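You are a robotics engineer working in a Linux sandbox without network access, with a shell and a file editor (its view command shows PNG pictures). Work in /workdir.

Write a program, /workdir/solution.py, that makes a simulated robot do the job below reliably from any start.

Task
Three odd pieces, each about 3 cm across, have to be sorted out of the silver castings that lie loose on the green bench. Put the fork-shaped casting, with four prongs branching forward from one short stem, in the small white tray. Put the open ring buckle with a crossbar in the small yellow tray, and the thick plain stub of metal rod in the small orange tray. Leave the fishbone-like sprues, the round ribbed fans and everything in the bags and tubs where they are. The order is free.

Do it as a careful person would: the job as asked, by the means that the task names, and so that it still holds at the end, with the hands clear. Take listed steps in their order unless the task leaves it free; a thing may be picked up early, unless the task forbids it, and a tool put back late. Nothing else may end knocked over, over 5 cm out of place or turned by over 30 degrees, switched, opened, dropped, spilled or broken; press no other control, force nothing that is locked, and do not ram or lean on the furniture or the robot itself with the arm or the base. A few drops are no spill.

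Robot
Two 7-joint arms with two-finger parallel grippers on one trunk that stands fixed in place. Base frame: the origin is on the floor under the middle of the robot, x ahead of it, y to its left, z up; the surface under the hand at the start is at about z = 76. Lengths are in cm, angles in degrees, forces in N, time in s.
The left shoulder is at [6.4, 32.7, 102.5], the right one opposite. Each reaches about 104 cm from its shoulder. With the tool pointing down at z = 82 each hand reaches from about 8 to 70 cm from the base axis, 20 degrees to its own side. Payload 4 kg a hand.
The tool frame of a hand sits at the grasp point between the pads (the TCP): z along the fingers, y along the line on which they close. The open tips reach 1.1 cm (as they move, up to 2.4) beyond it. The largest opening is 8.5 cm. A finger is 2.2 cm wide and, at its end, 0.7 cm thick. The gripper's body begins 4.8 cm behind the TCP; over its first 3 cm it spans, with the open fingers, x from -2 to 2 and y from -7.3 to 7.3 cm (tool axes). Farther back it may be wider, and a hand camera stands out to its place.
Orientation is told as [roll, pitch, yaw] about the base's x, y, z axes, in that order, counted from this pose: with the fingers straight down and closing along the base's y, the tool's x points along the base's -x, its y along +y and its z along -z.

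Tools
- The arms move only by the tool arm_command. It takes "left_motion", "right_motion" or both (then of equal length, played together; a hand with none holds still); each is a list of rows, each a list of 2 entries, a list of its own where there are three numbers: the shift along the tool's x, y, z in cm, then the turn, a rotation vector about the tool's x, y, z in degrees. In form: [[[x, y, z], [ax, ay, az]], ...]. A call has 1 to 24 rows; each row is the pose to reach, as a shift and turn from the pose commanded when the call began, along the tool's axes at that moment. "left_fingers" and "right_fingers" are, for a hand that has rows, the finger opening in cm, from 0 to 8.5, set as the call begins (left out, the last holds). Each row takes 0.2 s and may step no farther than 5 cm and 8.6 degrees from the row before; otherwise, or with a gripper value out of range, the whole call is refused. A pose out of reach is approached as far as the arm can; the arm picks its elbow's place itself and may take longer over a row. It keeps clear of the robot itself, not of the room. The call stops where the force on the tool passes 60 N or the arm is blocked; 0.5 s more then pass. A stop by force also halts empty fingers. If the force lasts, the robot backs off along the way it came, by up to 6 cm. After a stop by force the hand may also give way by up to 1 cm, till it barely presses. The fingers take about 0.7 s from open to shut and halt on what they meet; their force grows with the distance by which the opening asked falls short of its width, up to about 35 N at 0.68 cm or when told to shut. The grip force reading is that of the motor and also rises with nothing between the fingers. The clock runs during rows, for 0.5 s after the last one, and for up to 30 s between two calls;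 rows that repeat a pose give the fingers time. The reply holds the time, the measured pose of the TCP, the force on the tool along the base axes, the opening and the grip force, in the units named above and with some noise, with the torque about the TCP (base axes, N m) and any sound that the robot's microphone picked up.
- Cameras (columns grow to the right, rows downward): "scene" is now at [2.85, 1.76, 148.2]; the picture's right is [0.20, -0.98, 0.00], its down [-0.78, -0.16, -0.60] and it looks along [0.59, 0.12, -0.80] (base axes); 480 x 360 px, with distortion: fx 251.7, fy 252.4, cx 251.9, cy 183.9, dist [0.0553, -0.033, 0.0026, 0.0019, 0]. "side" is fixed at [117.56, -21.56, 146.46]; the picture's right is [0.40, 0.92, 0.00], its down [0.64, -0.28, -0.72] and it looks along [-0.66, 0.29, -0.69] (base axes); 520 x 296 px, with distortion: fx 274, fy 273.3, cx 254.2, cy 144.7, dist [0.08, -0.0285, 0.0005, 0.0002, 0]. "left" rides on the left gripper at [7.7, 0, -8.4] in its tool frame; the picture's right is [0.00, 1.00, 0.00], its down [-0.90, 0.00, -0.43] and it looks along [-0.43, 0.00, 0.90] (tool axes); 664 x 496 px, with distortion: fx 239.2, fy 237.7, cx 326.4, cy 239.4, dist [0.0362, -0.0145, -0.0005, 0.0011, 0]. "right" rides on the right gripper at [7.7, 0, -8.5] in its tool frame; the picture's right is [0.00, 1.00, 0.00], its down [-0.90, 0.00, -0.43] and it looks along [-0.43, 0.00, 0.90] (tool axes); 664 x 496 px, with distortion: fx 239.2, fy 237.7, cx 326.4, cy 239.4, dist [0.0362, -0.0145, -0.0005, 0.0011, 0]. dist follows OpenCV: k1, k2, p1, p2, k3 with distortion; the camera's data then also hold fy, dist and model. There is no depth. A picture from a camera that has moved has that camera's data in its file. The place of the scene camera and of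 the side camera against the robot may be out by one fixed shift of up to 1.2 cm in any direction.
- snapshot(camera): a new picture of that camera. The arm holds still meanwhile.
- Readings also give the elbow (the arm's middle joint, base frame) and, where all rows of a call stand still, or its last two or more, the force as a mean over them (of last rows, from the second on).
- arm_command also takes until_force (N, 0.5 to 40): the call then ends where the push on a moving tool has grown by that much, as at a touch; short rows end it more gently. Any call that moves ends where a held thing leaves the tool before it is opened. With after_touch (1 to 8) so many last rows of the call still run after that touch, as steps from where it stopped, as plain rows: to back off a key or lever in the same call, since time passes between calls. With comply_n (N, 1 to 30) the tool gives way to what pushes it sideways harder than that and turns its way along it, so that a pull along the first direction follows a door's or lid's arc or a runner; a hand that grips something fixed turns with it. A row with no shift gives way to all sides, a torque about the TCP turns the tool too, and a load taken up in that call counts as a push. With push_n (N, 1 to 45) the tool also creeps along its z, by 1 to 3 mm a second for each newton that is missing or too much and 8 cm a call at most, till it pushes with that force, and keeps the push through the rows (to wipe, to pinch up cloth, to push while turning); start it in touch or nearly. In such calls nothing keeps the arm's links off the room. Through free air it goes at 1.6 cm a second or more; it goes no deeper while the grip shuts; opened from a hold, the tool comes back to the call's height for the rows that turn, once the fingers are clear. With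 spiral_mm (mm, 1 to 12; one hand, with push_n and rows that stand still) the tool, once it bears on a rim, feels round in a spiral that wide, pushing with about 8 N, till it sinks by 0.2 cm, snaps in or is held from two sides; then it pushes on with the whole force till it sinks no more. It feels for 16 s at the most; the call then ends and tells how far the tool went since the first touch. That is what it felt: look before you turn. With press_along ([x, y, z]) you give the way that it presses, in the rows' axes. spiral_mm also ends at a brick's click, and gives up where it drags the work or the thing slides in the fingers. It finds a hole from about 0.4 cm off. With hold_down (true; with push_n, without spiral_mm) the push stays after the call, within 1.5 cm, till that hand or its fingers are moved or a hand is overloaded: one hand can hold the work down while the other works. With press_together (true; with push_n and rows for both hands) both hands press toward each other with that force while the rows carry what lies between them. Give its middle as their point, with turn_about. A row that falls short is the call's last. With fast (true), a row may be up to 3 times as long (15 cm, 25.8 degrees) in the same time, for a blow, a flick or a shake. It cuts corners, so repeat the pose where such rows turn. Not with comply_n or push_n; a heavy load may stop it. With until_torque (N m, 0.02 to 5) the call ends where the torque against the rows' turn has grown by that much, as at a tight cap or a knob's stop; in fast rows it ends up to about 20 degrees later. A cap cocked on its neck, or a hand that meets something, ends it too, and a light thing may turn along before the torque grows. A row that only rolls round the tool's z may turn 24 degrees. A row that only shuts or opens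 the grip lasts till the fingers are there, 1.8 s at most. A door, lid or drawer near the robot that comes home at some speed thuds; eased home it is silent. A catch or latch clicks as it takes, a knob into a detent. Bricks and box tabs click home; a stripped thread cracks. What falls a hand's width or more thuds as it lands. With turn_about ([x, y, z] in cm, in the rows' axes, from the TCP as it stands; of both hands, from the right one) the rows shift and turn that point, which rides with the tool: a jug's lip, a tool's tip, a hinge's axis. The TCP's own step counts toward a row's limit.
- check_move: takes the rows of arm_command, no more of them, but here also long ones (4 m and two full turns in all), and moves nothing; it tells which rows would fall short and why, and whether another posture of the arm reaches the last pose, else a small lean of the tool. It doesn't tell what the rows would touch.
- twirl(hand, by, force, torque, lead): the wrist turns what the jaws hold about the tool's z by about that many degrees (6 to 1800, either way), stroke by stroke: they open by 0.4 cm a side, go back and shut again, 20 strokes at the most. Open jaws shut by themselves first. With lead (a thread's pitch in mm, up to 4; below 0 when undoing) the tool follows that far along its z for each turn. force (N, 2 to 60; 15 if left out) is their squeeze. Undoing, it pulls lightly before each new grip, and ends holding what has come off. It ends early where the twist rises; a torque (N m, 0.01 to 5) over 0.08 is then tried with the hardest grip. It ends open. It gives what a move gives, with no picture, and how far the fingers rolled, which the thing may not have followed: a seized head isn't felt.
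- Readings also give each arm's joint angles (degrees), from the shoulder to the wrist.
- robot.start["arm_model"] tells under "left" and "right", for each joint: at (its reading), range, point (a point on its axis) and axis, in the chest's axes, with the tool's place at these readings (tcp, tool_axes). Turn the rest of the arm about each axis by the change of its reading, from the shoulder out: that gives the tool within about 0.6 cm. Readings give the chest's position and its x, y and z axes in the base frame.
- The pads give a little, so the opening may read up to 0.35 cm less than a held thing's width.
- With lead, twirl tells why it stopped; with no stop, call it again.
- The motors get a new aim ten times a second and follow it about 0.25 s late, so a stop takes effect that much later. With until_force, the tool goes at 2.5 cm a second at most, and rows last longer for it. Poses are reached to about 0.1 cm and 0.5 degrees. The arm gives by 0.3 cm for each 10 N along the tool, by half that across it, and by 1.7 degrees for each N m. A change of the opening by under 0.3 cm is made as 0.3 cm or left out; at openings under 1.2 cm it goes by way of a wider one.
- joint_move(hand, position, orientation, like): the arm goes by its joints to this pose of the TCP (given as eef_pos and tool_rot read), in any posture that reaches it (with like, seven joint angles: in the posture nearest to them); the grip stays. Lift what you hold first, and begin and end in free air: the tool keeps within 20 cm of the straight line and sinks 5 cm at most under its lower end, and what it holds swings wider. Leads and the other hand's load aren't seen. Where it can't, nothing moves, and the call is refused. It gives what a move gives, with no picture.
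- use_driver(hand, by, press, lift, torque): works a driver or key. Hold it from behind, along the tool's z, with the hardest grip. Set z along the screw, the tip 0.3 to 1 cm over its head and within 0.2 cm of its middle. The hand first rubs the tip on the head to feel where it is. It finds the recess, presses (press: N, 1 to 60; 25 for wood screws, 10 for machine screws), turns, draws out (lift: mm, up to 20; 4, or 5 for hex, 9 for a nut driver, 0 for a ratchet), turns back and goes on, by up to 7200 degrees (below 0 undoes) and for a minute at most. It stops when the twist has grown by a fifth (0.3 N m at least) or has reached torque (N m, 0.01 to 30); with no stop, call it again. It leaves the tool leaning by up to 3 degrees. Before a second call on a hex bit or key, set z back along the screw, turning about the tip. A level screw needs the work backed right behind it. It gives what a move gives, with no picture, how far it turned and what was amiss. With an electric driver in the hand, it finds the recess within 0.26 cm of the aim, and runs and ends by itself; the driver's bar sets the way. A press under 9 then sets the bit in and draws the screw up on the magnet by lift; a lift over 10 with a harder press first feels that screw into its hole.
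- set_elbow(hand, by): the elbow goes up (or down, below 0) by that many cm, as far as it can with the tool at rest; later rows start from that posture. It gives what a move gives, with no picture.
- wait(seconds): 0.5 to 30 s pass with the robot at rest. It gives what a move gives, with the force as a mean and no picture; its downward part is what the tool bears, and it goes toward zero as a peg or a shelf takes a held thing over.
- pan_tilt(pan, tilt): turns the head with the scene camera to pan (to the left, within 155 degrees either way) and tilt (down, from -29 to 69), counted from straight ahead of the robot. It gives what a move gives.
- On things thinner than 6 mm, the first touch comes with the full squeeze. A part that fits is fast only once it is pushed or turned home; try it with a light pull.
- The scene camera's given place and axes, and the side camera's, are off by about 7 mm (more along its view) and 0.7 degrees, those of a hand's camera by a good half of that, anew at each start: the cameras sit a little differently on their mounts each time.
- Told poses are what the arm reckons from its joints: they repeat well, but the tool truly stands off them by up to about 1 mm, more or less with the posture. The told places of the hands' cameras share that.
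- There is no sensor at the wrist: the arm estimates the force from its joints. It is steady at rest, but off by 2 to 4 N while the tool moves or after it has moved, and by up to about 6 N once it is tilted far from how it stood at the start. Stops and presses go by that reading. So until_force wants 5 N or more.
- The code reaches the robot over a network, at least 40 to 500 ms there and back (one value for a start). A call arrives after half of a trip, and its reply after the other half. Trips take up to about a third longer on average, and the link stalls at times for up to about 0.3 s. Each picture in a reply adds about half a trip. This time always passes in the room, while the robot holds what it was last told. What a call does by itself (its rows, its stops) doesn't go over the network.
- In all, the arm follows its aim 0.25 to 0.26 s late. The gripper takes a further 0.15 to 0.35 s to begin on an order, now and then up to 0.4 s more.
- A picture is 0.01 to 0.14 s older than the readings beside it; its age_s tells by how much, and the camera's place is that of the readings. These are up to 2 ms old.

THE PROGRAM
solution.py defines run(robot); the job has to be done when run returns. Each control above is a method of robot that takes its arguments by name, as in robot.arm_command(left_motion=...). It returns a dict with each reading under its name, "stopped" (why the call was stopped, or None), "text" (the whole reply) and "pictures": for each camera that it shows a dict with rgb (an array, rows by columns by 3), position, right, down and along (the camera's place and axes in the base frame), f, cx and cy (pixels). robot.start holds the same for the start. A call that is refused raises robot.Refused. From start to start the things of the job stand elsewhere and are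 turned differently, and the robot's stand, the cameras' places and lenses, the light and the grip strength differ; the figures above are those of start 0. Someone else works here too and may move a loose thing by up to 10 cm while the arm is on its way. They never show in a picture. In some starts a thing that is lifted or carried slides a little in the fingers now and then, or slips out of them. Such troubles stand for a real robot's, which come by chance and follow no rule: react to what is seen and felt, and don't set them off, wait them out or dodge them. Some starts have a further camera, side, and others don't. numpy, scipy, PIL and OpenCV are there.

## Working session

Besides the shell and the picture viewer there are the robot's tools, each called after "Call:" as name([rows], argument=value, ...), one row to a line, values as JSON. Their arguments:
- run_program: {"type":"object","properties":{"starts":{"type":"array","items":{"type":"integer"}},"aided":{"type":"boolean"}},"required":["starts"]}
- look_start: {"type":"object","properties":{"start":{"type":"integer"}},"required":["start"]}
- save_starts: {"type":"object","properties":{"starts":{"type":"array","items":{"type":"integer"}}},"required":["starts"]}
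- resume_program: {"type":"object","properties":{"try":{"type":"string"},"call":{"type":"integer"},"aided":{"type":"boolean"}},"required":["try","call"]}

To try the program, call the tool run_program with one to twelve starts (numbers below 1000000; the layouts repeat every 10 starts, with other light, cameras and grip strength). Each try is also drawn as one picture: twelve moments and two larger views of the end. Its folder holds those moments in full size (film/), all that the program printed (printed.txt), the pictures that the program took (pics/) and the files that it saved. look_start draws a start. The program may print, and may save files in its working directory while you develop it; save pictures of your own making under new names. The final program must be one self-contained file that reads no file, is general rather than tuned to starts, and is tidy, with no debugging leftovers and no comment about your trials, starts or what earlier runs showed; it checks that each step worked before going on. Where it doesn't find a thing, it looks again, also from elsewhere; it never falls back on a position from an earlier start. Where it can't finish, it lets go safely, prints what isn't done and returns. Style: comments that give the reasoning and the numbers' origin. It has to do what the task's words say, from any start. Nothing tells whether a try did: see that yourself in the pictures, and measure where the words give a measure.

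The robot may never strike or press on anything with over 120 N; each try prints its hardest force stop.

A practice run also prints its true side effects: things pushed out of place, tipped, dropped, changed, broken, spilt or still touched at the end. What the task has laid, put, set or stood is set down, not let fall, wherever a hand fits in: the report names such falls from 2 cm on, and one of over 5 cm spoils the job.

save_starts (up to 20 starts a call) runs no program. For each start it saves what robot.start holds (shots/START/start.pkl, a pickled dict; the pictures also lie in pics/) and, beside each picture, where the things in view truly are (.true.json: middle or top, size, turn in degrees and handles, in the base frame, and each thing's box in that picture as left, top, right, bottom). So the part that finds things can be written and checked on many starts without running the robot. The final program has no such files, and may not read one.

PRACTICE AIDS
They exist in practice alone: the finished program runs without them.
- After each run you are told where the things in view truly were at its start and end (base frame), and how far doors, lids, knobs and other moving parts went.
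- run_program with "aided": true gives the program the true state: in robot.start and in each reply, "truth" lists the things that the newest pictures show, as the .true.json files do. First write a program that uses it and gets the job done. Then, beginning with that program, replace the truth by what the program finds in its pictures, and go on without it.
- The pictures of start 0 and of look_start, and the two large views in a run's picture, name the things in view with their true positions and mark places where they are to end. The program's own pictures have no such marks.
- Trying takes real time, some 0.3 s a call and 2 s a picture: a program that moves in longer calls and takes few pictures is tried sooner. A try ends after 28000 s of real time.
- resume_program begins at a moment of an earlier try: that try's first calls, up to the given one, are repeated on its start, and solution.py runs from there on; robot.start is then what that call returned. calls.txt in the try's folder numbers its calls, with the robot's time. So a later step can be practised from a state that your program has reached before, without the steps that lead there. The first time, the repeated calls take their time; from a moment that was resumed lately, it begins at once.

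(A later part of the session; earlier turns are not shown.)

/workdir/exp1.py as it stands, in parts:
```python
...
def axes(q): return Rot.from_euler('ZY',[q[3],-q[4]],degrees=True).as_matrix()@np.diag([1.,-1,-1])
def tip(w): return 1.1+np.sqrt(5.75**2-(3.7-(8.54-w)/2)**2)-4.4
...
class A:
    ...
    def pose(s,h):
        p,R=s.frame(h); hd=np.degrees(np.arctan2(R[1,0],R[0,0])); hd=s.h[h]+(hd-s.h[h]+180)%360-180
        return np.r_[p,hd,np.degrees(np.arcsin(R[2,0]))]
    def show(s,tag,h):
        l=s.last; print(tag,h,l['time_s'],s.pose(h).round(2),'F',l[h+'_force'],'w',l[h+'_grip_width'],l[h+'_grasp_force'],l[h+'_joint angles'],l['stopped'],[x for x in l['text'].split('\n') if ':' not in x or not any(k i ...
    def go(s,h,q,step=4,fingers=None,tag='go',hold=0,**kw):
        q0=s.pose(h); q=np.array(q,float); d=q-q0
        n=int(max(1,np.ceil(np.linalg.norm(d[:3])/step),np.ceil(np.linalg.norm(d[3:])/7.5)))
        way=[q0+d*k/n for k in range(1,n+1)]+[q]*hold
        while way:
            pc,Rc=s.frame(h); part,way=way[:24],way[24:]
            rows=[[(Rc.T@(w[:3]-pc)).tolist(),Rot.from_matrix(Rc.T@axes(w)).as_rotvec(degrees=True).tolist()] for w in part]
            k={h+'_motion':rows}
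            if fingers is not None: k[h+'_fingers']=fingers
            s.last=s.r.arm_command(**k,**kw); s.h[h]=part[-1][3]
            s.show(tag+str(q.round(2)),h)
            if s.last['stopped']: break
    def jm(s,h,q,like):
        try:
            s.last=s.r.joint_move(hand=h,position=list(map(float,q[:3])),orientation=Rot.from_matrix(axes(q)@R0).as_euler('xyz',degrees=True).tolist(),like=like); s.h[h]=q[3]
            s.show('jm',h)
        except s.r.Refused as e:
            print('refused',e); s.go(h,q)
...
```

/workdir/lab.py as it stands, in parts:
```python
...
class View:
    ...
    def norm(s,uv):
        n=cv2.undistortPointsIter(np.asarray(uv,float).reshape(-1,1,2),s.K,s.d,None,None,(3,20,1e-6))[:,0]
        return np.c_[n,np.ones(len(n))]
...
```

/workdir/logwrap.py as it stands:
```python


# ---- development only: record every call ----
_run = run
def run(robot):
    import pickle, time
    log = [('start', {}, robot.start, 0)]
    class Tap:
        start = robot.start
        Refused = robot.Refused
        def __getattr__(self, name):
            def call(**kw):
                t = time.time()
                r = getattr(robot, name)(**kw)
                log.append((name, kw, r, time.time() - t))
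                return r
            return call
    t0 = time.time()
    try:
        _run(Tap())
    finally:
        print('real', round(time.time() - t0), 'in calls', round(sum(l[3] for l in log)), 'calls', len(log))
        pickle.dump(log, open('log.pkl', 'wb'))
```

View /workdir/view/a.png

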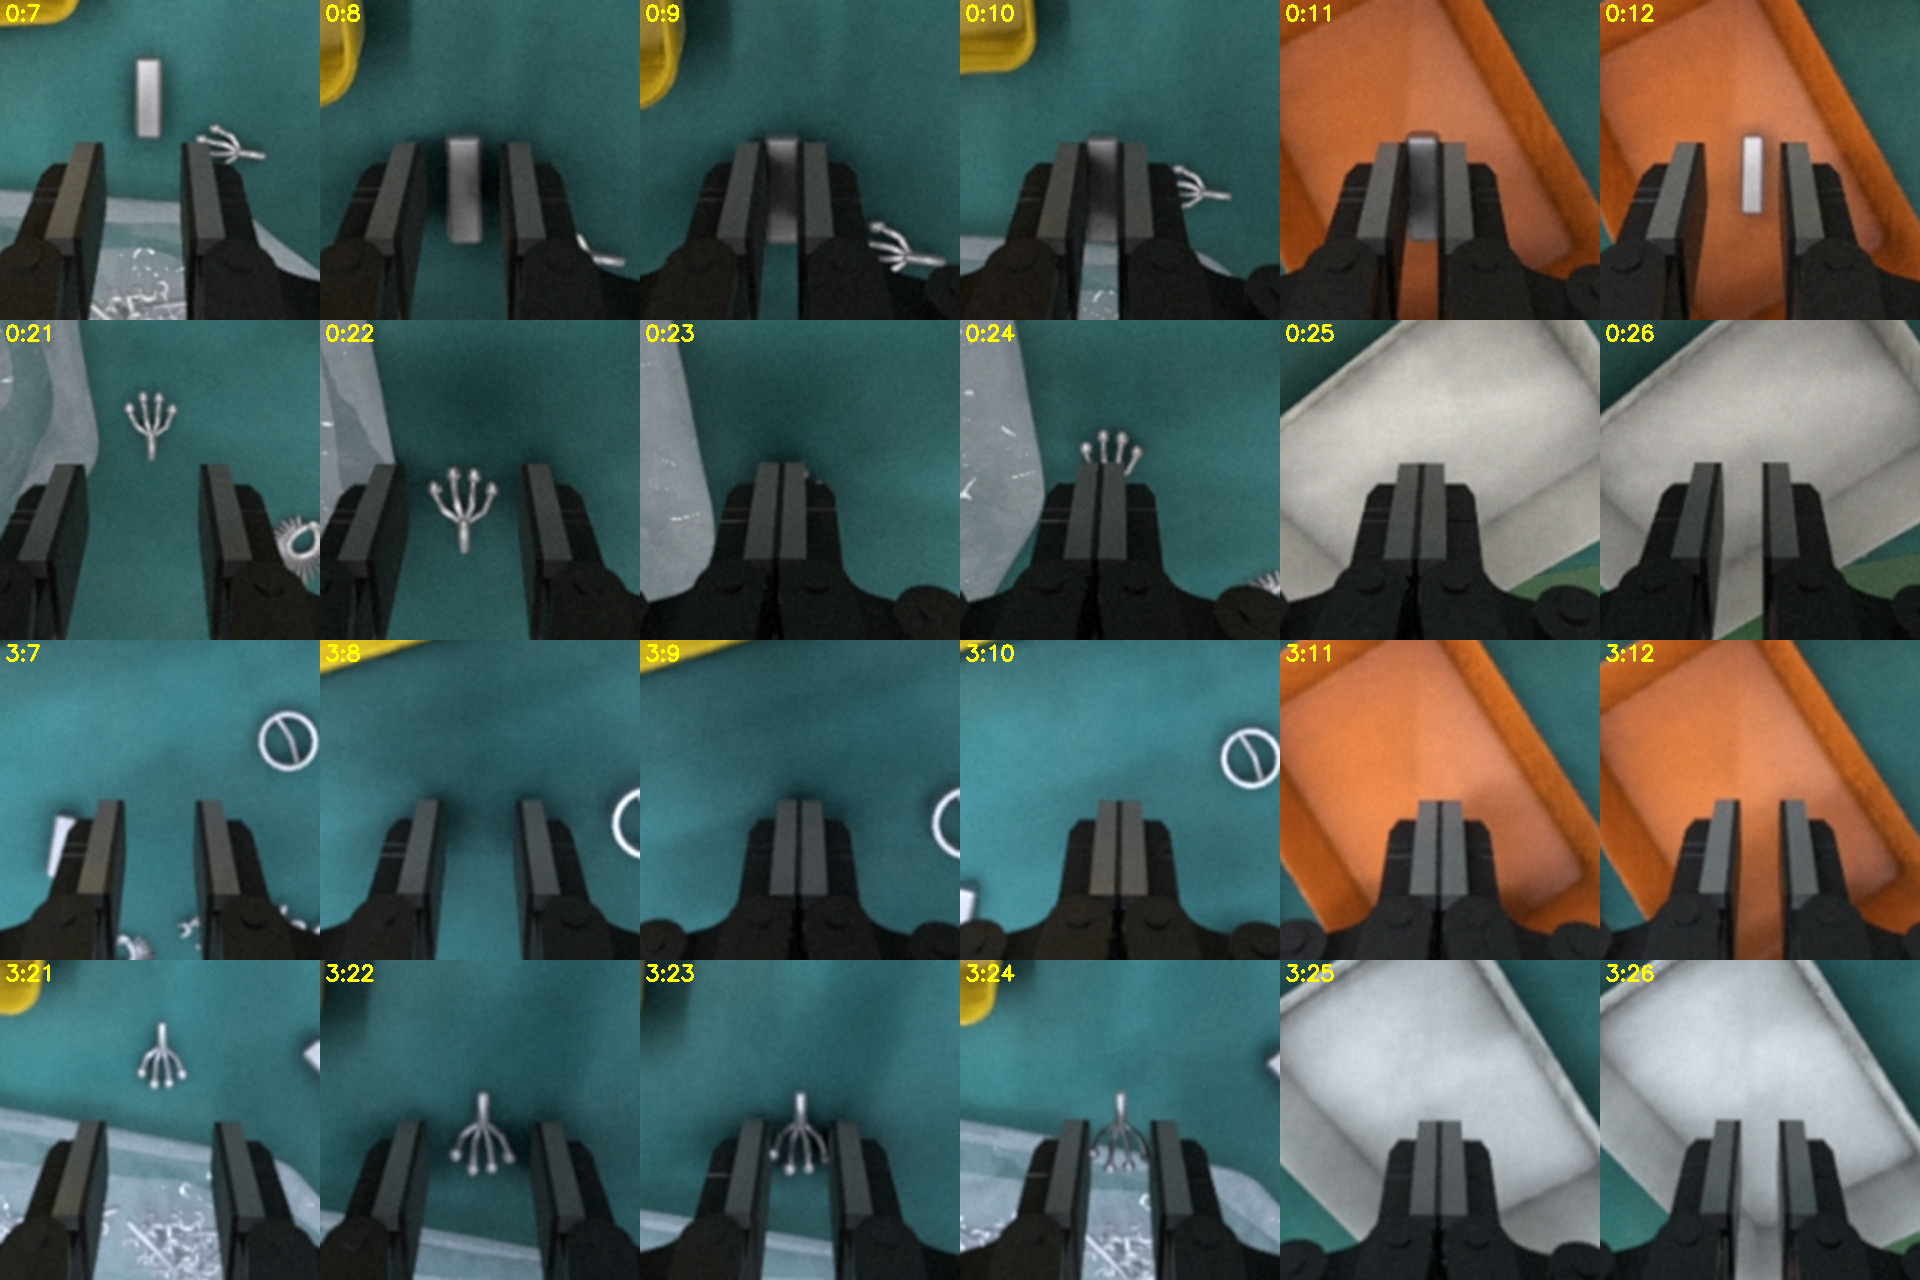

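```bash
cd /workdir; python3 - <<'EOF'
s=open('exp1.py').read()
s=s[:s.index('def run(robot)')].replace("            s.show(tag+str(q.round(2)),h)\n","")+'''
def run(robot):
    a=A(robot); h='right'
    a.jm('left',[38,42,106,-90,0],[-10,10,0,90,0,80,90])
    a.jm('right',[60,-12,98,0,15],[30,35,0,65,0,60,-25]); r=robot.snapshot(camera=h)
    T={t['name']:t for t in r['truth']}
    name=min(('ring buckle','four-prong sprue'),key=lambda n:T[n]['centre'][1])
    def truth(): return [t for t in a.last['truth'] if t['name']==name][0]
    def st(): t=truth(); l=a.last; return f"z{a.pose(h)[2]:.2f} Fz{l[h+'_force'][2]} w{l[h+'_grip_width']} g{l[h+'_grasp_force']} {t['centre']} y{t['yaw']} t{t['tilt']} {'STOP '+l['stopped'][25:60] if l['stopped'] else ''}"
    a.last['truth']=r['truth']
    up=np.array([0,0,1.,0,0]); home=np.array(T[name]['centre'][:2])+([0,0] if name[0]=='f' else [-1,0])
    # axis (0 across, 1 along), pitch, d from low corner, edge height, squeeze
    trials=[(0,0,1.1,-.12,.25),(1,0,1.1,-.12,.25),(0,0,1.1,-.12,9),(0,0,1.1,.12,.25),(0,8,.5,-.12,.25),(1,8,.5,-.12,.25),(0,17,.3,-.12,.25),(0,17,.6,-.12,.25),(1,17,.3,-.12,.25),(0,17,.3,-.12,.15),(0,17,.3,-.12,9),(0,28,.25,-.12,.25)]
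    for ax,th,d,eh,sq in trials:
        t=truth(); c=np.array(t['centre'][:2]); w=((2,2.4) if name[0]=='r' else (1.9,2.6))[ax]
        hd=(t['yaw']+90*ax-20+90)%180-90+20
        if name[0]=='f' and ax==0: c-=.6*np.array([np.cos(np.radians(t['yaw'])),np.sin(np.radians(t['yaw']))])
        R=axes([0,0,0,hd,th]); low=R@[-1.1,0,tip(w+.9)]; mid=R@[-1.1+d,0,tip(w)]
        g=np.r_[c-mid[:2],76-low[2]+eh,hd,th]
        print('TRIAL',name,(ax,th,d,eh,sq),'hd',hd,t['centre'],t['yaw'])
        if np.linalg.norm(a.pose(h)[:2]-g[:2])>3 or abs(a.pose(h)[3]-hd)>20:
            if a.pose(h)[2]<84: a.go(h,a.pose(h)+up*4)
            a.go(h,g+up*6,fingers=w+.9)
        a.go(h,g+up*1.2,fingers=w+.9,step=2); a.go(h,g,step=.4); print('  down ',st())
        q=a.pose(h); a.last=robot.arm_command(right_motion=[[[0,0,0],[0,0,0]]],right_fingers=max(0,w-sq)); print('  close',st())
        a.go(h,q+up*1.5,step=.7); print('  lift ',st())
        if a.last[h+'_grasp_force']>3 and a.last[h+'_grip_width']>.5:
            hd2=20+((90 if ax else 0) if False else 0)
            e=np.r_[home+q[:2]-c,q[2]+1.5,hd,th]
            a.go(h,e+[1.5,1,1,0,0],step=2,hold=6); a.go(h,e,step=2); print('  hold ',st())
            a.go(h,e-up*1.4,step=.7)
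        a.last=robot.arm_command(right_motion=[[[0,0,0],[0,0,0]]],right_fingers=w+.9)
        a.go(h,a.pose(h)+up*1.5,step=2); print('  done ',st())
        if abs(truth()['centre'][0]-home[0])+abs(truth()['centre'][1]-home[1])>5 or truth()['centre'][2]>76.3: print('lost'); break
'''
open('exp2.py','w').write(s)
EOF
cat exp2.py logwrap.py > solution.py
```

```text
(no output)
```

Call:
run_program(starts=[1,4,11,14], aided=true)

```text
start 1: the program ran to its end; ended at 148 s after 109 calls; force stops 0; side effects: none; picture: runs/005_start1/film.png
truly, at the start (base frame, cm): four-prong sprue middle [69.7, -8.4, 76.2], turned -168.0 degrees; sorting tray middle [39.9, 20.7, 77.6], turned -66.0 degrees; runner stub middle [73.6, 13.1, 76.3], turned 95.0 degrees; sorting tray middle [79.0, -8.0, 77.6], turned 0.0 degrees; ring buckle middle [69.5, 4.9, 76.2], turned 175.0 degrees; sorting tray middle [81.0, 6.0, 77.6], turned -90.0 degrees; large fan pendant middle [58.4, 33.5, 79.1], turned -88.0 degrees; large fan pendant middle [58.8, 33.7, 78.7], turned 63.0 degrees; large fan pendant middle [58.5, 33.9, 78.4], turned 41.0 degrees; large fan pendant middle [58.2, 33.6, 78.0], turned 131.0 degrees; small fan pendant middle [57.5, 12.1, 76.2], turned 176.0 degrees; hoop sprue middle [46.6, 7.9, 77.1], turned -58.0 degrees; hoop sprue middle [51.3, 8.7, 76.4], turned -33.0 degrees; short hoop sprue middle [48.1, 8.7, 76.4], turned -169.0 degrees; large fan pendant middle [58.5, 33.8, 77.6], turned -84.0 degrees; large fan pendant middle [58.4, 33.6, 77.3], turned 103.0 degrees
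truly, at the end (base frame, cm): four-prong sprue middle [66.9, -9.1, 76.2], turned -174.0 degrees; sorting tray middle [39.9, 20.7, 77.6], turned -66.0 degrees; runner stub middle [73.6, 13.1, 76.3], turned 95.0 degrees; sorting tray middle [80.2, -7.7, 77.6], turned -2.0 degrees; ring buckle middle [69.5, 4.9, 76.2], turned 175.0 degrees; sorting tray middle [81.0, 6.0, 77.6], turned -90.0 degrees; long stud sprue middle [63.3, -9.7, 76.6], turned -102.0 degrees; small fan pendant middle [64.1, -6.3, 76.8], turned 28.0 degrees; hoop sprue middle [62.5, -8.3, 76.4], turned -67.0 degrees; small fan pendant middle [63.7, -13.2, 76.4], turned 178.0 degrees; stud sprue middle [64.3, -4.1, 76.6], turned -121.0 degrees; bud sprue middle [61.7, -6.2, 76.2], turned 25.0 degrees; long stud sprue middle [62.5, -3.9, 76.6], turned 167.0 degrees; medium fan pendant middle [60.0, -5.6, 77.3], turned 81.0 degrees; medium fan pendant middle [63.4, -15.8, 76.5], turned -99.0 degrees; medium fan pendant middle [60.6, -14.3, 76.2], turned -160.0 degrees
 Fz6.4 w2.49 g18.2 [69.1, -8.6, 76.2] y-162.0 t1 
  lift  z79.74 Fz0.0 w2.49 g35.8 [69.1, -8.5, 77.4] y-162.0 t1 
  hold  z80.01 Fz2.1 w2.49 g36.0 [69.8, -8.3, 77.7] y-162.0 t1 
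  done  z79.95 Fz-0.8 w3.48 g0.1 [69.6, -8.3, 76.2] y-162.0 t0 
TRIAL four-prong sprue (0, 17, 0.3, -0.12, 0.25) hd 18.0 [69.6, -8.3, 76.2] -162.0
  down  z78.58 Fz3.1 w2.75 g0.1 [69.6, -8.3, 76.2] y-162.0 t0 
  close z78.62 Fz3.0 w1.77 g2.6 [69.5, -8.2, 76.2] y-160.0 t0 
  lift  z79.91 Fz-1.2 w1.77 g2.5 [69.6, -8.4, 77.4] y-160.0 t0 
  done  z81.34 Fz1.0 w2.84 g0.1 [69.6, -8.4, 76.2] y-160.0 t0 
TRIAL four-prong sprue (0, 17, 0.6, -0.12, 0.25) hd 20.0 [69.6, -8.4, 76.2] -160.0
  down  z78.59 Fz2.3 w2.84 g0.1 [69.6, -8.4, 76.2] y-160.0 t0 
  close z78.61 Fz2.3 w1.77 g3.1 [69.5, -8.3, 76.2] y-158.0 t0 
  lift  z80.00 Fz-0.4 w1.77 g2.7 [69.6, -8.5, 77.6] y-158.0 t0 
  done  z81.48 Fz-0.5 w2.81 g0.0 [69.6, -8.5, 76.2] y-159.0 t0 
TRIAL four-prong sprue (1, 17, 0.3, -0.12, 0.25) hd -69.0 [69.6, -8.5, 76.2] -159.0
  down  z78.51 Fz2.7 w3.51 g0.2 [69.6, -8.5, 76.2] y-159.0 t0 
  close z78.56 Fz2.4 w3.28 g2.8 [69.7, -8.5, 76.2] y-159.0 t0 
  lift  z79.92 Fz-1.7 w2.49 g35.1 [69.6, -8.6, 77.5] y-159.0 t1 
  hold  z80.08 Fz0.0 w2.35 g0.0 [69.6, -8.6, 76.2] y-158.0 t0 
  done  z79.92 Fz-0.8 w3.48 g0.1 [69.6, -8.6, 76.2] y-158.0 t0 
TRIAL four-prong sprue (0, 17, 0.3, -0.12, 0.15) hd 22.0 [69.6, -8.6, 76.2] -158.0
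  down  z78.56 Fz6.5 w2.81 g0.0 [69.6, -8.6, 76.2] y-158.0 t0 
  close z78.61 Fz6.0 w1.8 g0.0 [69.6, -8.6, 76.2] y-158.0 t0 
  lift  z79.92 Fz-0.9 w1.8 g0.1 [69.6, -8.6, 76.2] y-158.0 t0 
  done  z81.37 Fz-1.1 w2.81 g0.2 [69.6, -8.6, 76.2] y-158.0 t0 
TRIAL four-prong sprue (0, 17, 0.3, -0.12, 9) hd 22.0 [69.6, -8.6, 76.2] -158.0
  down  z78.58 Fz5.2 w2.81 g0.0 [69.6, -8.6, 76.2] y-158.0 t0 
  close z78.63 Fz6.3 w1.77 g37.1 [69.6, -8.6, 76.2] y-158.0 t0 
  lift  z79.87 Fz-1.4 w1.77 g15.3 [69.5, -8.6, 77.4] y-158.0 t0 
  hold  z80.06 Fz-0.8 w0.0 g27.8 [66.9, -9.1, 76.2] y-175.0 t0 STOP and): the held thing left the tool;
  done  z80.08 Fz1.1 w2.81 g0.0 [66.9, -9.1, 76.2] y-175.0 t0 
TRIAL four-prong sprue (0, 28, 0.25, -0.12, 0.25) hd 5.0 [66.9, -9.1, 76.2] -175.0
  down  z78.60 Fz3.8 w2.81 g0.0 [66.9, -9.1, 76.2] y-175.0 t0 
  close z78.65 Fz5.3 w1.77 g25.1 [66.9, -9.1, 76.2] y-174.0 t0 
  lift  z79.88 Fz0.5 w1.68 g0.0 [66.9, -9.1, 76.2] y-174.0 t0 STOP and): the held thing left the tool;
  done  z81.43 Fz-2.0 w2.75 g0.1 [66.9, -9.1, 76.2] y-174.0 t0 
real 382 in calls 381 calls 110

start 4: the program ran to its end; ended at 170 s after 115 calls; force stops 0; side effects: none; picture: runs/005_start4/film.png
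truly, at the start (base frame, cm): four-prong sprue middle [75.2, 3.4, 76.2], turned -5.0 degrees; sorting tray middle [46.8, 8.2, 77.6], turned 166.0 degrees; runner stub middle [73.5, -10.7, 76.3], turned 117.0 degrees; sorting tray middle [84.0, -18.0, 77.6], turned 0.0 degrees; ring buckle middle [74.3, -18.0, 76.2], turned 152.0 degrees; sorting tray middle [84.1, -2.6, 77.6], turned 71.0 degrees; long stud sprue middle [51.7, -21.2, 77.7], turned -162.0 degrees; hoop sprue middle [53.3, -22.6, 77.7], turned -30.0 degrees; short hoop sprue middle [50.8, -26.5, 77.4], turned -51.0 degrees; hoop sprue middle [50.7, -24.1, 77.1], turned -97.0 degrees; short hoop sprue middle [48.7, -23.1, 76.6], turned 12.0 degrees; hoop sprue middle [52.6, -26.3, 76.7], turned -39.0 degrees; long stud sprue middle [50.7, -24.2, 76.5], turned 111.0 degrees; stud sprue middle [57.2, -18.9, 77.6], turned 101.0 degrees; bud sprue middle [55.4, -22.5, 76.9], turned 92.0 degrees; short hoop sprue middle [48.1, -17.4, 76.8], turned -175.0 degrees
truly, at the end (base frame, cm): four-prong sprue middle [75.2, 3.4, 76.2], turned -5.0 degrees; sorting tray middle [46.8, 8.2, 77.6], turned 166.0 degrees; runner stub middle [73.5, -10.7, 76.3], turned 117.0 degrees; sorting tray middle [85.8, -15.7, 77.6], turned 0.0 degrees; ring buckle middle [73.4, -17.7, 76.2], turned -104.0 degrees; sorting tray middle [84.1, -2.6, 77.6], turned 71.0 degrees; small fan pendant middle [69.1, -16.3, 76.8], turned 28.0 degrees; long stud sprue middle [68.3, -19.7, 76.6], turned -102.0 degrees; stud sprue middle [69.3, -14.1, 76.6], turned -121.0 degrees; hoop sprue middle [67.5, -18.3, 76.4], turned -67.0 degrees; small fan pendant middle [68.7, -23.2, 76.4], turned 178.0 degrees; long stud sprue middle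 [67.5, -13.9, 76.6], turned 167.0 degrees; bud sprue middle [66.7, -16.2, 76.2], turned 25.0 degrees; medium fan pendant middle [65.0, -15.6, 77.3], turned 81.0 degrees; medium fan pendant middle [68.4, -25.8, 76.5], turned -99.0 degrees; hoop sprue middle [66.4, -12.0, 77.1], turned 177.0 degrees
w2.32 g16.8 [73.0, -18.0, 77.5] y-146.0 t0 
  hold  z79.97 Fz-1.1 w2.32 g17.4 [73.3, -18.1, 77.6] y-147.0 t0 
  done  z80.03 Fz-2.4 w3.31 g0.1 [73.3, -18.0, 76.2] y-146.0 t0 
TRIAL ring buckle (0, 17, 0.3, -0.12, 0.25) hd 34.0 [73.3, -18.0, 76.2] -146.0
  down  z78.55 Fz2.2 w2.93 g0.0 [73.3, -18.0, 76.2] y-146.0 t0 
  close z78.62 Fz5.2 w1.71 g10.8 [73.2, -18.1, 76.2] y-132.0 t0 
  lift  z79.87 Fz-1.0 w1.71 g11.1 [73.3, -18.0, 77.5] y-132.0 t1 
  hold  z80.13 Fz-0.3 w1.71 g10.7 [73.3, -18.0, 77.7] y-132.0 t0 
  done  z79.99 Fz-0.9 w2.93 g0.1 [73.2, -18.0, 76.2] y-132.0 t0 
TRIAL ring buckle (0, 17, 0.6, -0.12, 0.25) hd 48.0 [73.2, -18.0, 76.2] -132.0
  down  z78.57 Fz1.6 w2.93 g0.1 [73.2, -18.0, 76.2] y-132.0 t0 
  close z78.63 Fz3.5 w1.82 g1.9 [73.2, -18.0, 76.2] y-130.0 t0 
  lift  z80.00 Fz-1.5 w1.71 g0.1 [73.2, -18.0, 76.2] y-127.0 t0 
  done  z81.40 Fz-0.4 w2.93 g0.0 [73.2, -18.0, 76.2] y-127.0 t0 
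TRIAL ring buckle (1, 17, 0.3, -0.12, 0.25) hd -37.0 [73.2, -18.0, 76.2] -127.0
  down  z78.53 Fz3.5 w3.34 g0.6 [73.2, -18.0, 76.2] y-127.0 t0 
  close z78.59 Fz3.6 w2.36 g18.0 [73.3, -18.0, 76.3] y-129.0 t5 
  lift  z79.89 Fz-2.0 w2.36 g17.6 [73.3, -18.1, 77.6] y-129.0 t5 
  hold  z80.00 Fz-0.1 w2.36 g17.9 [73.5, -18.0, 77.7] y-129.0 t5 
  done  z80.11 Fz-1.7 w3.34 g0.1 [73.4, -18.0, 76.2] y-131.0 t0 
TRIAL ring buckle (0, 17, 0.3, -0.12, 0.15) hd 49.0 [73.4, -18.0, 76.2] -131.0
  down  z78.57 Fz3.0 w2.96 g0.1 [73.4, -18.0, 76.2] y-131.0 t0 
  close z78.62 Fz2.8 w1.86 g1.1 [73.4, -18.0, 76.2] y-130.0 t0 
  lift  z79.90 Fz-1.9 w1.82 g0.0 [73.3, -18.1, 76.2] y-127.0 t0 
  done  z81.34 Fz-0.8 w2.96 g0.1 [73.3, -18.1, 76.2] y-127.0 t0 
TRIAL ring buckle (0, 17, 0.3, -0.12, 9) hd 53.0 [73.3, -18.1, 76.2] -127.0
  down  z78.56 Fz3.0 w2.96 g0.6 [73.3, -18.1, 76.2] y-127.0 t0 
  close z78.62 Fz2.8 w1.71 g29.2 [73.4, -18.1, 76.2] y-112.0 t2 
  lift  z79.87 Fz-2.8 w1.71 g28.4 [73.2, -17.9, 77.5] y-112.0 t2 
  hold  z80.07 Fz-0.3 w1.71 g28.9 [73.3, -17.9, 77.7] y-112.0 t2 
  done  z80.16 Fz-1.9 w2.89 g0.0 [73.3, -17.9, 76.2] y-112.0 t0 
TRIAL ring buckle (0, 28, 0.25, -0.12, 0.25) hd 68.0 [73.3, -17.9, 76.2] -112.0
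  down  z78.57 Fz2.2 w2.89 g0.1 [73.3, -17.9, 76.2] y-112.0 t0 
  close z78.64 Fz4.7 w1.79 g13.0 [73.3, -17.9, 76.2] y-109.0 t0 
  lift  z79.87 Fz-0.3 w1.71 g11.6 [73.4, -17.6, 77.4] y-104.0 t1 
  hold  z80.07 Fz-0.4 w1.71 g11.3 [73.5, -17.9, 77.6] y-104.0 t0 
  done  z80.14 Fz-2.1 w2.93 g0.0 [73.4, -17.7, 76.2] y-104.0 t0 
real 460 in calls 459 calls 116

start 11: the program ran to its end; ended at 160 s after 115 calls; force stops 0; side effects: none; picture: runs/005_start11/film.png
truly, at the start (base frame, cm): four-prong sprue middle [69.7, -8.4, 76.2], turned -168.0 degrees; sorting tray middle [39.9, 20.7, 77.6], turned -66.0 degrees; runner stub middle [73.6, 13.1, 76.3], turned 95.0 degrees; sorting tray middle [79.0, -8.0, 77.6], turned 0.0 degrees; ring buckle middle [69.5, 4.9, 76.2], turned 175.0 degrees; sorting tray middle [81.0, 6.0, 77.6], turned -90.0 degrees; short hoop sprue middle [45.8, -16.5, 77.4], turned -51.0 degrees; hoop sprue middle [48.3, -12.6, 77.7], turned -30.0 degrees; hoop sprue middle [45.7, -14.1, 77.1], turned -97.0 degrees; long stud sprue middle [46.7, -11.2, 77.7], turned -162.0 degrees; hoop sprue middle [44.5, -18.4, 76.5], turned -126.0 degrees; hoop sprue middle [47.6, -16.3, 76.7], turned -39.0 degrees; short hoop sprue middle [43.7, -13.1, 76.6], turned 12.0 degrees; short hoop sprue middle [43.3, -17.7, 76.2], turned -120.0 degrees; long stud sprue middle [45.7, -14.2, 76.5], turned 111.0 degrees; hoop sprue middle [48.5, -18.7, 76.5], turned -14.0 degrees
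truly, at the end (base frame, cm): four-prong sprue middle [69.2, -8.6, 76.2], turned -172.0 degrees; sorting tray middle [39.9, 20.7, 77.6], turned -66.0 degrees; runner stub middle [73.6, 13.1, 76.3], turned 95.0 degrees; sorting tray middle [80.3, -7.7, 77.6], turned -3.0 degrees; ring buckle middle [69.5, 4.9, 76.2], turned 175.0 degrees; sorting tray middle [81.0, 6.0, 77.6], turned -90.0 degrees; small fan pendant middle [64.1, -6.3, 76.8], turned 28.0 degrees; long stud sprue middle [63.3, -9.7, 76.6], turned -102.0 degrees; stud sprue middle [64.3, -4.1, 76.6], turned -121.0 degrees; hoop sprue middle [62.5, -8.3, 76.4], turned -67.0 degrees; small fan pendant middle [63.7, -13.2, 76.4], turned 178.0 degrees; long stud sprue middle [62.5, -3.9, 76.6], turned 167.0 degrees; medium fan pendant middle [63.4, -15.8, 76.5], turned -99.0 degrees; medium fan pendant middle [60.0, -5.6, 77.3], turned 81.0 degrees; hoop sprue middle [61.4, -2.0, 77.1], turned 177.0 degrees; hoop sprue middle [61.5, -2.5, 76.2], turned -83.0 degrees
, -8.4, 77.7] y-169.0 t0 
  done  z80.07 Fz-2.1 w3.48 g0.1 [69.7, -8.3, 76.2] y-168.0 t0 
TRIAL four-prong sprue (0, 17, 0.3, -0.12, 0.25) hd 12.0 [69.7, -8.3, 76.2] -168.0
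  down  z78.59 Fz2.6 w2.76 g0.1 [69.7, -8.3, 76.2] y-168.0 t0 
  close z78.64 Fz2.6 w1.76 g23.3 [69.7, -8.3, 76.2] y-172.0 t0 
  lift  z79.55 Fz-1.3 w1.64 g0.1 [69.7, -8.3, 76.2] y-172.0 t0 STOP and): the held thing left the tool;
  done  z80.98 Fz-2.3 w2.76 g0.0 [69.7, -8.3, 76.2] y-172.0 t0 
TRIAL four-prong sprue (0, 17, 0.6, -0.12, 0.25) hd 8.0 [69.7, -8.3, 76.2] -172.0
  down  z78.58 Fz2.4 w2.76 g0.2 [69.7, -8.3, 76.2] y-172.0 t0 
  close z78.65 Fz2.4 w1.72 g0.9 [69.8, -8.4, 76.2] y-173.0 t0 
  lift  z79.92 Fz-1.0 w1.72 g1.2 [69.6, -8.1, 77.5] y-173.0 t0 
  done  z81.30 Fz-1.2 w2.8 g0.0 [69.7, -8.1, 76.2] y-172.0 t0 
TRIAL four-prong sprue (1, 17, 0.3, -0.12, 0.25) hd 98.0 [69.7, -8.1, 76.2] -172.0
  down  z78.52 Fz1.7 w3.52 g0.1 [69.7, -8.1, 76.2] y-172.0 t0 
  close z78.60 Fz2.0 w2.48 g17.5 [69.7, -8.1, 76.2] y-172.0 t0 
  lift  z79.88 Fz-1.6 w2.48 g22.1 [69.8, -8.1, 77.5] y-172.0 t0 
  hold  z80.02 Fz0.1 w2.48 g22.5 [69.7, -8.4, 77.6] y-172.0 t0 
  done  z80.05 Fz-3.1 w3.48 g0.0 [69.8, -8.4, 76.2] y-172.0 t0 
TRIAL four-prong sprue (0, 17, 0.3, -0.12, 0.15) hd 8.0 [69.8, -8.4, 76.2] -172.0
  down  z78.57 Fz1.6 w2.76 g0.1 [69.8, -8.4, 76.2] y-172.0 t0 
  close z78.62 Fz3.8 w1.76 g15.1 [69.8, -8.3, 76.2] y-171.0 t0 
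  lift  z79.95 Fz-1.5 w1.76 g14.6 [69.7, -8.3, 77.5] y-171.0 t0 
  hold  z80.10 Fz-0.1 w1.76 g15.2 [69.1, -8.4, 77.7] y-171.0 t0 
  done  z80.12 Fz-0.5 w2.76 g0.1 [69.1, -8.4, 76.2] y-172.0 t0 
TRIAL four-prong sprue (0, 17, 0.3, -0.12, 9) hd 8.0 [69.1, -8.4, 76.2] -172.0
  down  z78.59 Fz2.9 w2.8 g0.4 [69.1, -8.4, 76.2] y-172.0 t0 
  close z78.63 Fz3.8 w1.76 g22.8 [69.1, -8.4, 76.2] y-173.0 t0 
  lift  z79.96 Fz-0.7 w1.76 g22.8 [69.1, -8.4, 77.5] y-173.0 t0 
  hold  z80.06 Fz-1.7 w0.0 g18.1 [68.2, -11.1, 76.2] y-172.0 t180 STOP and): the held thing left the tool;
  done  z80.19 Fz0.3 w2.8 g0.1 [68.2, -11.1, 76.2] y-172.0 t180 
TRIAL four-prong sprue (0, 28, 0.25, -0.12, 0.25) hd 8.0 [68.2, -11.1, 76.2] -172.0
  down  z78.61 Fz3.1 w2.8 g0.0 [68.2, -11.1, 76.2] y-172.0 t180 
  close z78.66 Fz3.1 w1.84 g17.3 [68.2, -11.1, 76.2] y-172.0 t180 
  lift  z79.90 Fz-1.0 w1.84 g17.3 [68.2, -11.2, 77.4] y-172.0 t179 
  hold  z80.20 Fz-0.7 w1.84 g16.9 [69.1, -8.5, 77.7] y-172.0 t180 
  done  z80.17 Fz-1.6 w2.76 g0.0 [69.2, -8.6, 76.2] y-172.0 t180 
real 429 in calls 429 calls 116

start 14: the program ran to its end; ended at 160 s after 109 calls; force stops 0; side effects: none; picture: runs/005_start14/film.png
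truly, at the start (base frame, cm): four-prong sprue middle [75.2, 3.4, 76.2], turned -5.0 degrees; sorting tray middle [46.8, 8.2, 77.6], turned 166.0 degrees; runner stub middle [73.5, -10.7, 76.3], turned 117.0 degrees; sorting tray middle [84.0, -18.0, 77.6], turned 0.0 degrees; ring buckle middle [74.3, -18.0, 76.2], turned 152.0 degrees; sorting tray middle [84.1, -2.6, 77.6], turned 71.0 degrees; bud sprue middle [45.1, -17.3, 76.5], turned 31.0 degrees; short hoop sprue middle [45.2, -12.7, 77.1], turned -148.0 degrees; short hoop sprue middle [46.7, -14.0, 77.0], turned 46.0 degrees; short hoop sprue middle [48.1, -17.4, 76.8], turned -175.0 degrees; long stud sprue middle [51.7, -21.2, 77.7], turned -162.0 degrees; large fan pendant middle [55.8, 28.2, 78.0], turned 80.0 degrees; hoop sprue middle [47.7, -16.3, 76.4], turned -66.0 degrees; hoop sprue middle [45.7, -15.7, 76.2], turned -68.0 degrees; short hoop sprue middle [48.7, -23.1, 76.6], turned 12.0 degrees; short hoop sprue middle [44.7, -11.0, 76.7], turned -158.0 degrees
truly, at the end (base frame, cm): four-prong sprue middle [75.2, 3.4, 76.2], turned -5.0 degrees; sorting tray middle [46.8, 8.2, 77.6], turned 166.0 degrees; runner stub middle [73.5, -10.7, 76.3], turned 117.0 degrees; sorting tray middle [84.0, -18.0, 77.6], turned 0.0 degrees; ring buckle middle [73.6, -18.1, 76.2], turned -106.0 degrees; sorting tray middle [84.1, -2.6, 77.6], turned 71.0 degrees; small fan pendant middle [69.1, -16.3, 76.8], turned 28.0 degrees; long stud sprue middle [68.3, -19.7, 76.6], turned -102.0 degrees; hoop sprue middle [67.5, -18.3, 76.4], turned -67.0 degrees; stud sprue middle [69.3, -14.1, 76.6], turned -121.0 degrees; small fan pendant middle [68.7, -23.2, 76.4], turned 178.0 degrees; long stud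 sprue middle [67.5, -13.9, 76.6], turned 167.0 degrees; bud sprue middle [66.7, -16.2, 76.2], turned 25.0 degrees; medium fan pendant middle [65.0, -15.6, 77.3], turned 81.0 degrees; medium fan pendant middle [68.4, -25.8, 76.5], turned -99.0 degrees; hoop sprue middle [66.4, -12.0, 77.1], turned 177.0 degrees
  down  z78.43 Fz5.1 w3.32 g0.0 [73.4, -18.0, 76.2] y-147.0 t0 
  close z78.51 Fz5.8 w2.36 g18.1 [73.4, -17.9, 76.2] y-148.0 t0 
  lift  z79.76 Fz1.4 w2.36 g17.3 [73.5, -17.9, 77.5] y-148.0 t0 
  hold  z79.92 Fz-0.2 w2.36 g17.1 [73.3, -17.9, 77.6] y-148.0 t0 
  done  z80.00 Fz-0.1 w3.32 g0.1 [73.3, -18.0, 76.2] y-148.0 t0 
TRIAL ring buckle (0, 17, 0.3, -0.12, 0.25) hd 32.0 [73.3, -18.0, 76.2] -148.0
  down  z78.54 Fz3.5 w2.92 g0.0 [73.3, -18.0, 76.2] y-148.0 t0 
  close z78.59 Fz2.7 w1.72 g0.1 [73.4, -18.1, 76.2] y-135.0 t0 
  lift  z79.90 Fz0.0 w1.72 g0.0 [73.4, -18.1, 76.2] y-135.0 t0 
  done  z81.50 Fz0.6 w2.92 g0.0 [73.4, -18.1, 76.2] y-135.0 t0 
TRIAL ring buckle (0, 17, 0.6, -0.12, 0.25) hd 45.0 [73.4, -18.1, 76.2] -135.0
  down  z78.57 Fz5.1 w2.92 g0.0 [73.4, -18.1, 76.2] y-135.0 t0 
  close z78.58 Fz4.9 w1.76 g1.4 [73.6, -18.3, 76.2] y-129.0 t0 
  lift  z79.91 Fz1.5 w1.72 g0.1 [73.5, -18.2, 76.2] y-126.0 t0 
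  done  z81.39 Fz2.0 w2.92 g0.2 [73.5, -18.2, 76.2] y-126.0 t0 
TRIAL ring buckle (1, 17, 0.3, -0.12, 0.25) hd -36.0 [73.5, -18.2, 76.2] -126.0
  down  z78.51 Fz4.1 w3.32 g0.3 [73.5, -18.2, 76.2] y-126.0 t0 
  close z78.59 Fz3.2 w2.32 g17.9 [73.5, -18.2, 76.2] y-126.0 t0 
  lift  z79.83 Fz-0.5 w2.32 g18.4 [73.5, -18.2, 77.5] y-126.0 t1 
  hold  z80.04 Fz1.1 w2.32 g18.1 [73.3, -18.0, 77.7] y-126.0 t0 
  done  z80.03 Fz0.7 w3.32 g0.0 [73.4, -18.0, 76.2] y-126.0 t0 
TRIAL ring buckle (0, 17, 0.3, -0.12, 0.15) hd 54.0 [73.4, -18.0, 76.2] -126.0
  down  z78.54 Fz3.8 w2.92 g0.0 [73.4, -18.0, 76.2] y-126.0 t0 
  close z78.59 Fz4.0 w1.92 g0.4 [73.5, -18.0, 76.2] y-123.0 t0 
  lift  z79.96 Fz0.9 w1.92 g0.1 [73.5, -18.0, 76.2] y-123.0 t0 
  done  z81.46 Fz1.3 w2.92 g0.1 [73.5, -18.0, 76.2] y-123.0 t0 
TRIAL ring buckle (0, 17, 0.3, -0.12, 9) hd 57.0 [73.5, -18.0, 76.2] -123.0
  down  z78.54 Fz5.6 w2.92 g0.1 [73.5, -18.0, 76.2] y-123.0 t0 
  close z78.61 Fz5.0 w1.72 g34.6 [73.5, -18.0, 76.2] y-109.0 t1 
  lift  z79.92 Fz0.5 w1.72 g34.6 [73.6, -18.1, 77.5] y-109.0 t1 
  hold  z80.07 Fz1.7 w1.72 g34.5 [73.4, -18.1, 77.7] y-109.0 t2 
  done  z80.00 Fz-0.7 w2.88 g0.0 [73.4, -18.1, 76.2] y-109.0 t0 
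TRIAL ring buckle (0, 28, 0.25, -0.12, 0.25) hd 71.0 [73.4, -18.1, 76.2] -109.0
  down  z78.58 Fz5.9 w2.88 g0.1 [73.4, -18.1, 76.2] y-109.0 t0 
  close z78.63 Fz6.0 w1.8 g1.1 [73.6, -18.1, 76.2] y-108.0 t0 
  lift  z79.87 Fz0.8 w1.8 g0.1 [73.6, -18.1, 76.2] y-106.0 t0 
  done  z81.38 Fz2.6 w2.88 g0.1 [73.6, -18.1, 76.2] y-106.0 t0 
real 406 in calls 406 calls 110
```

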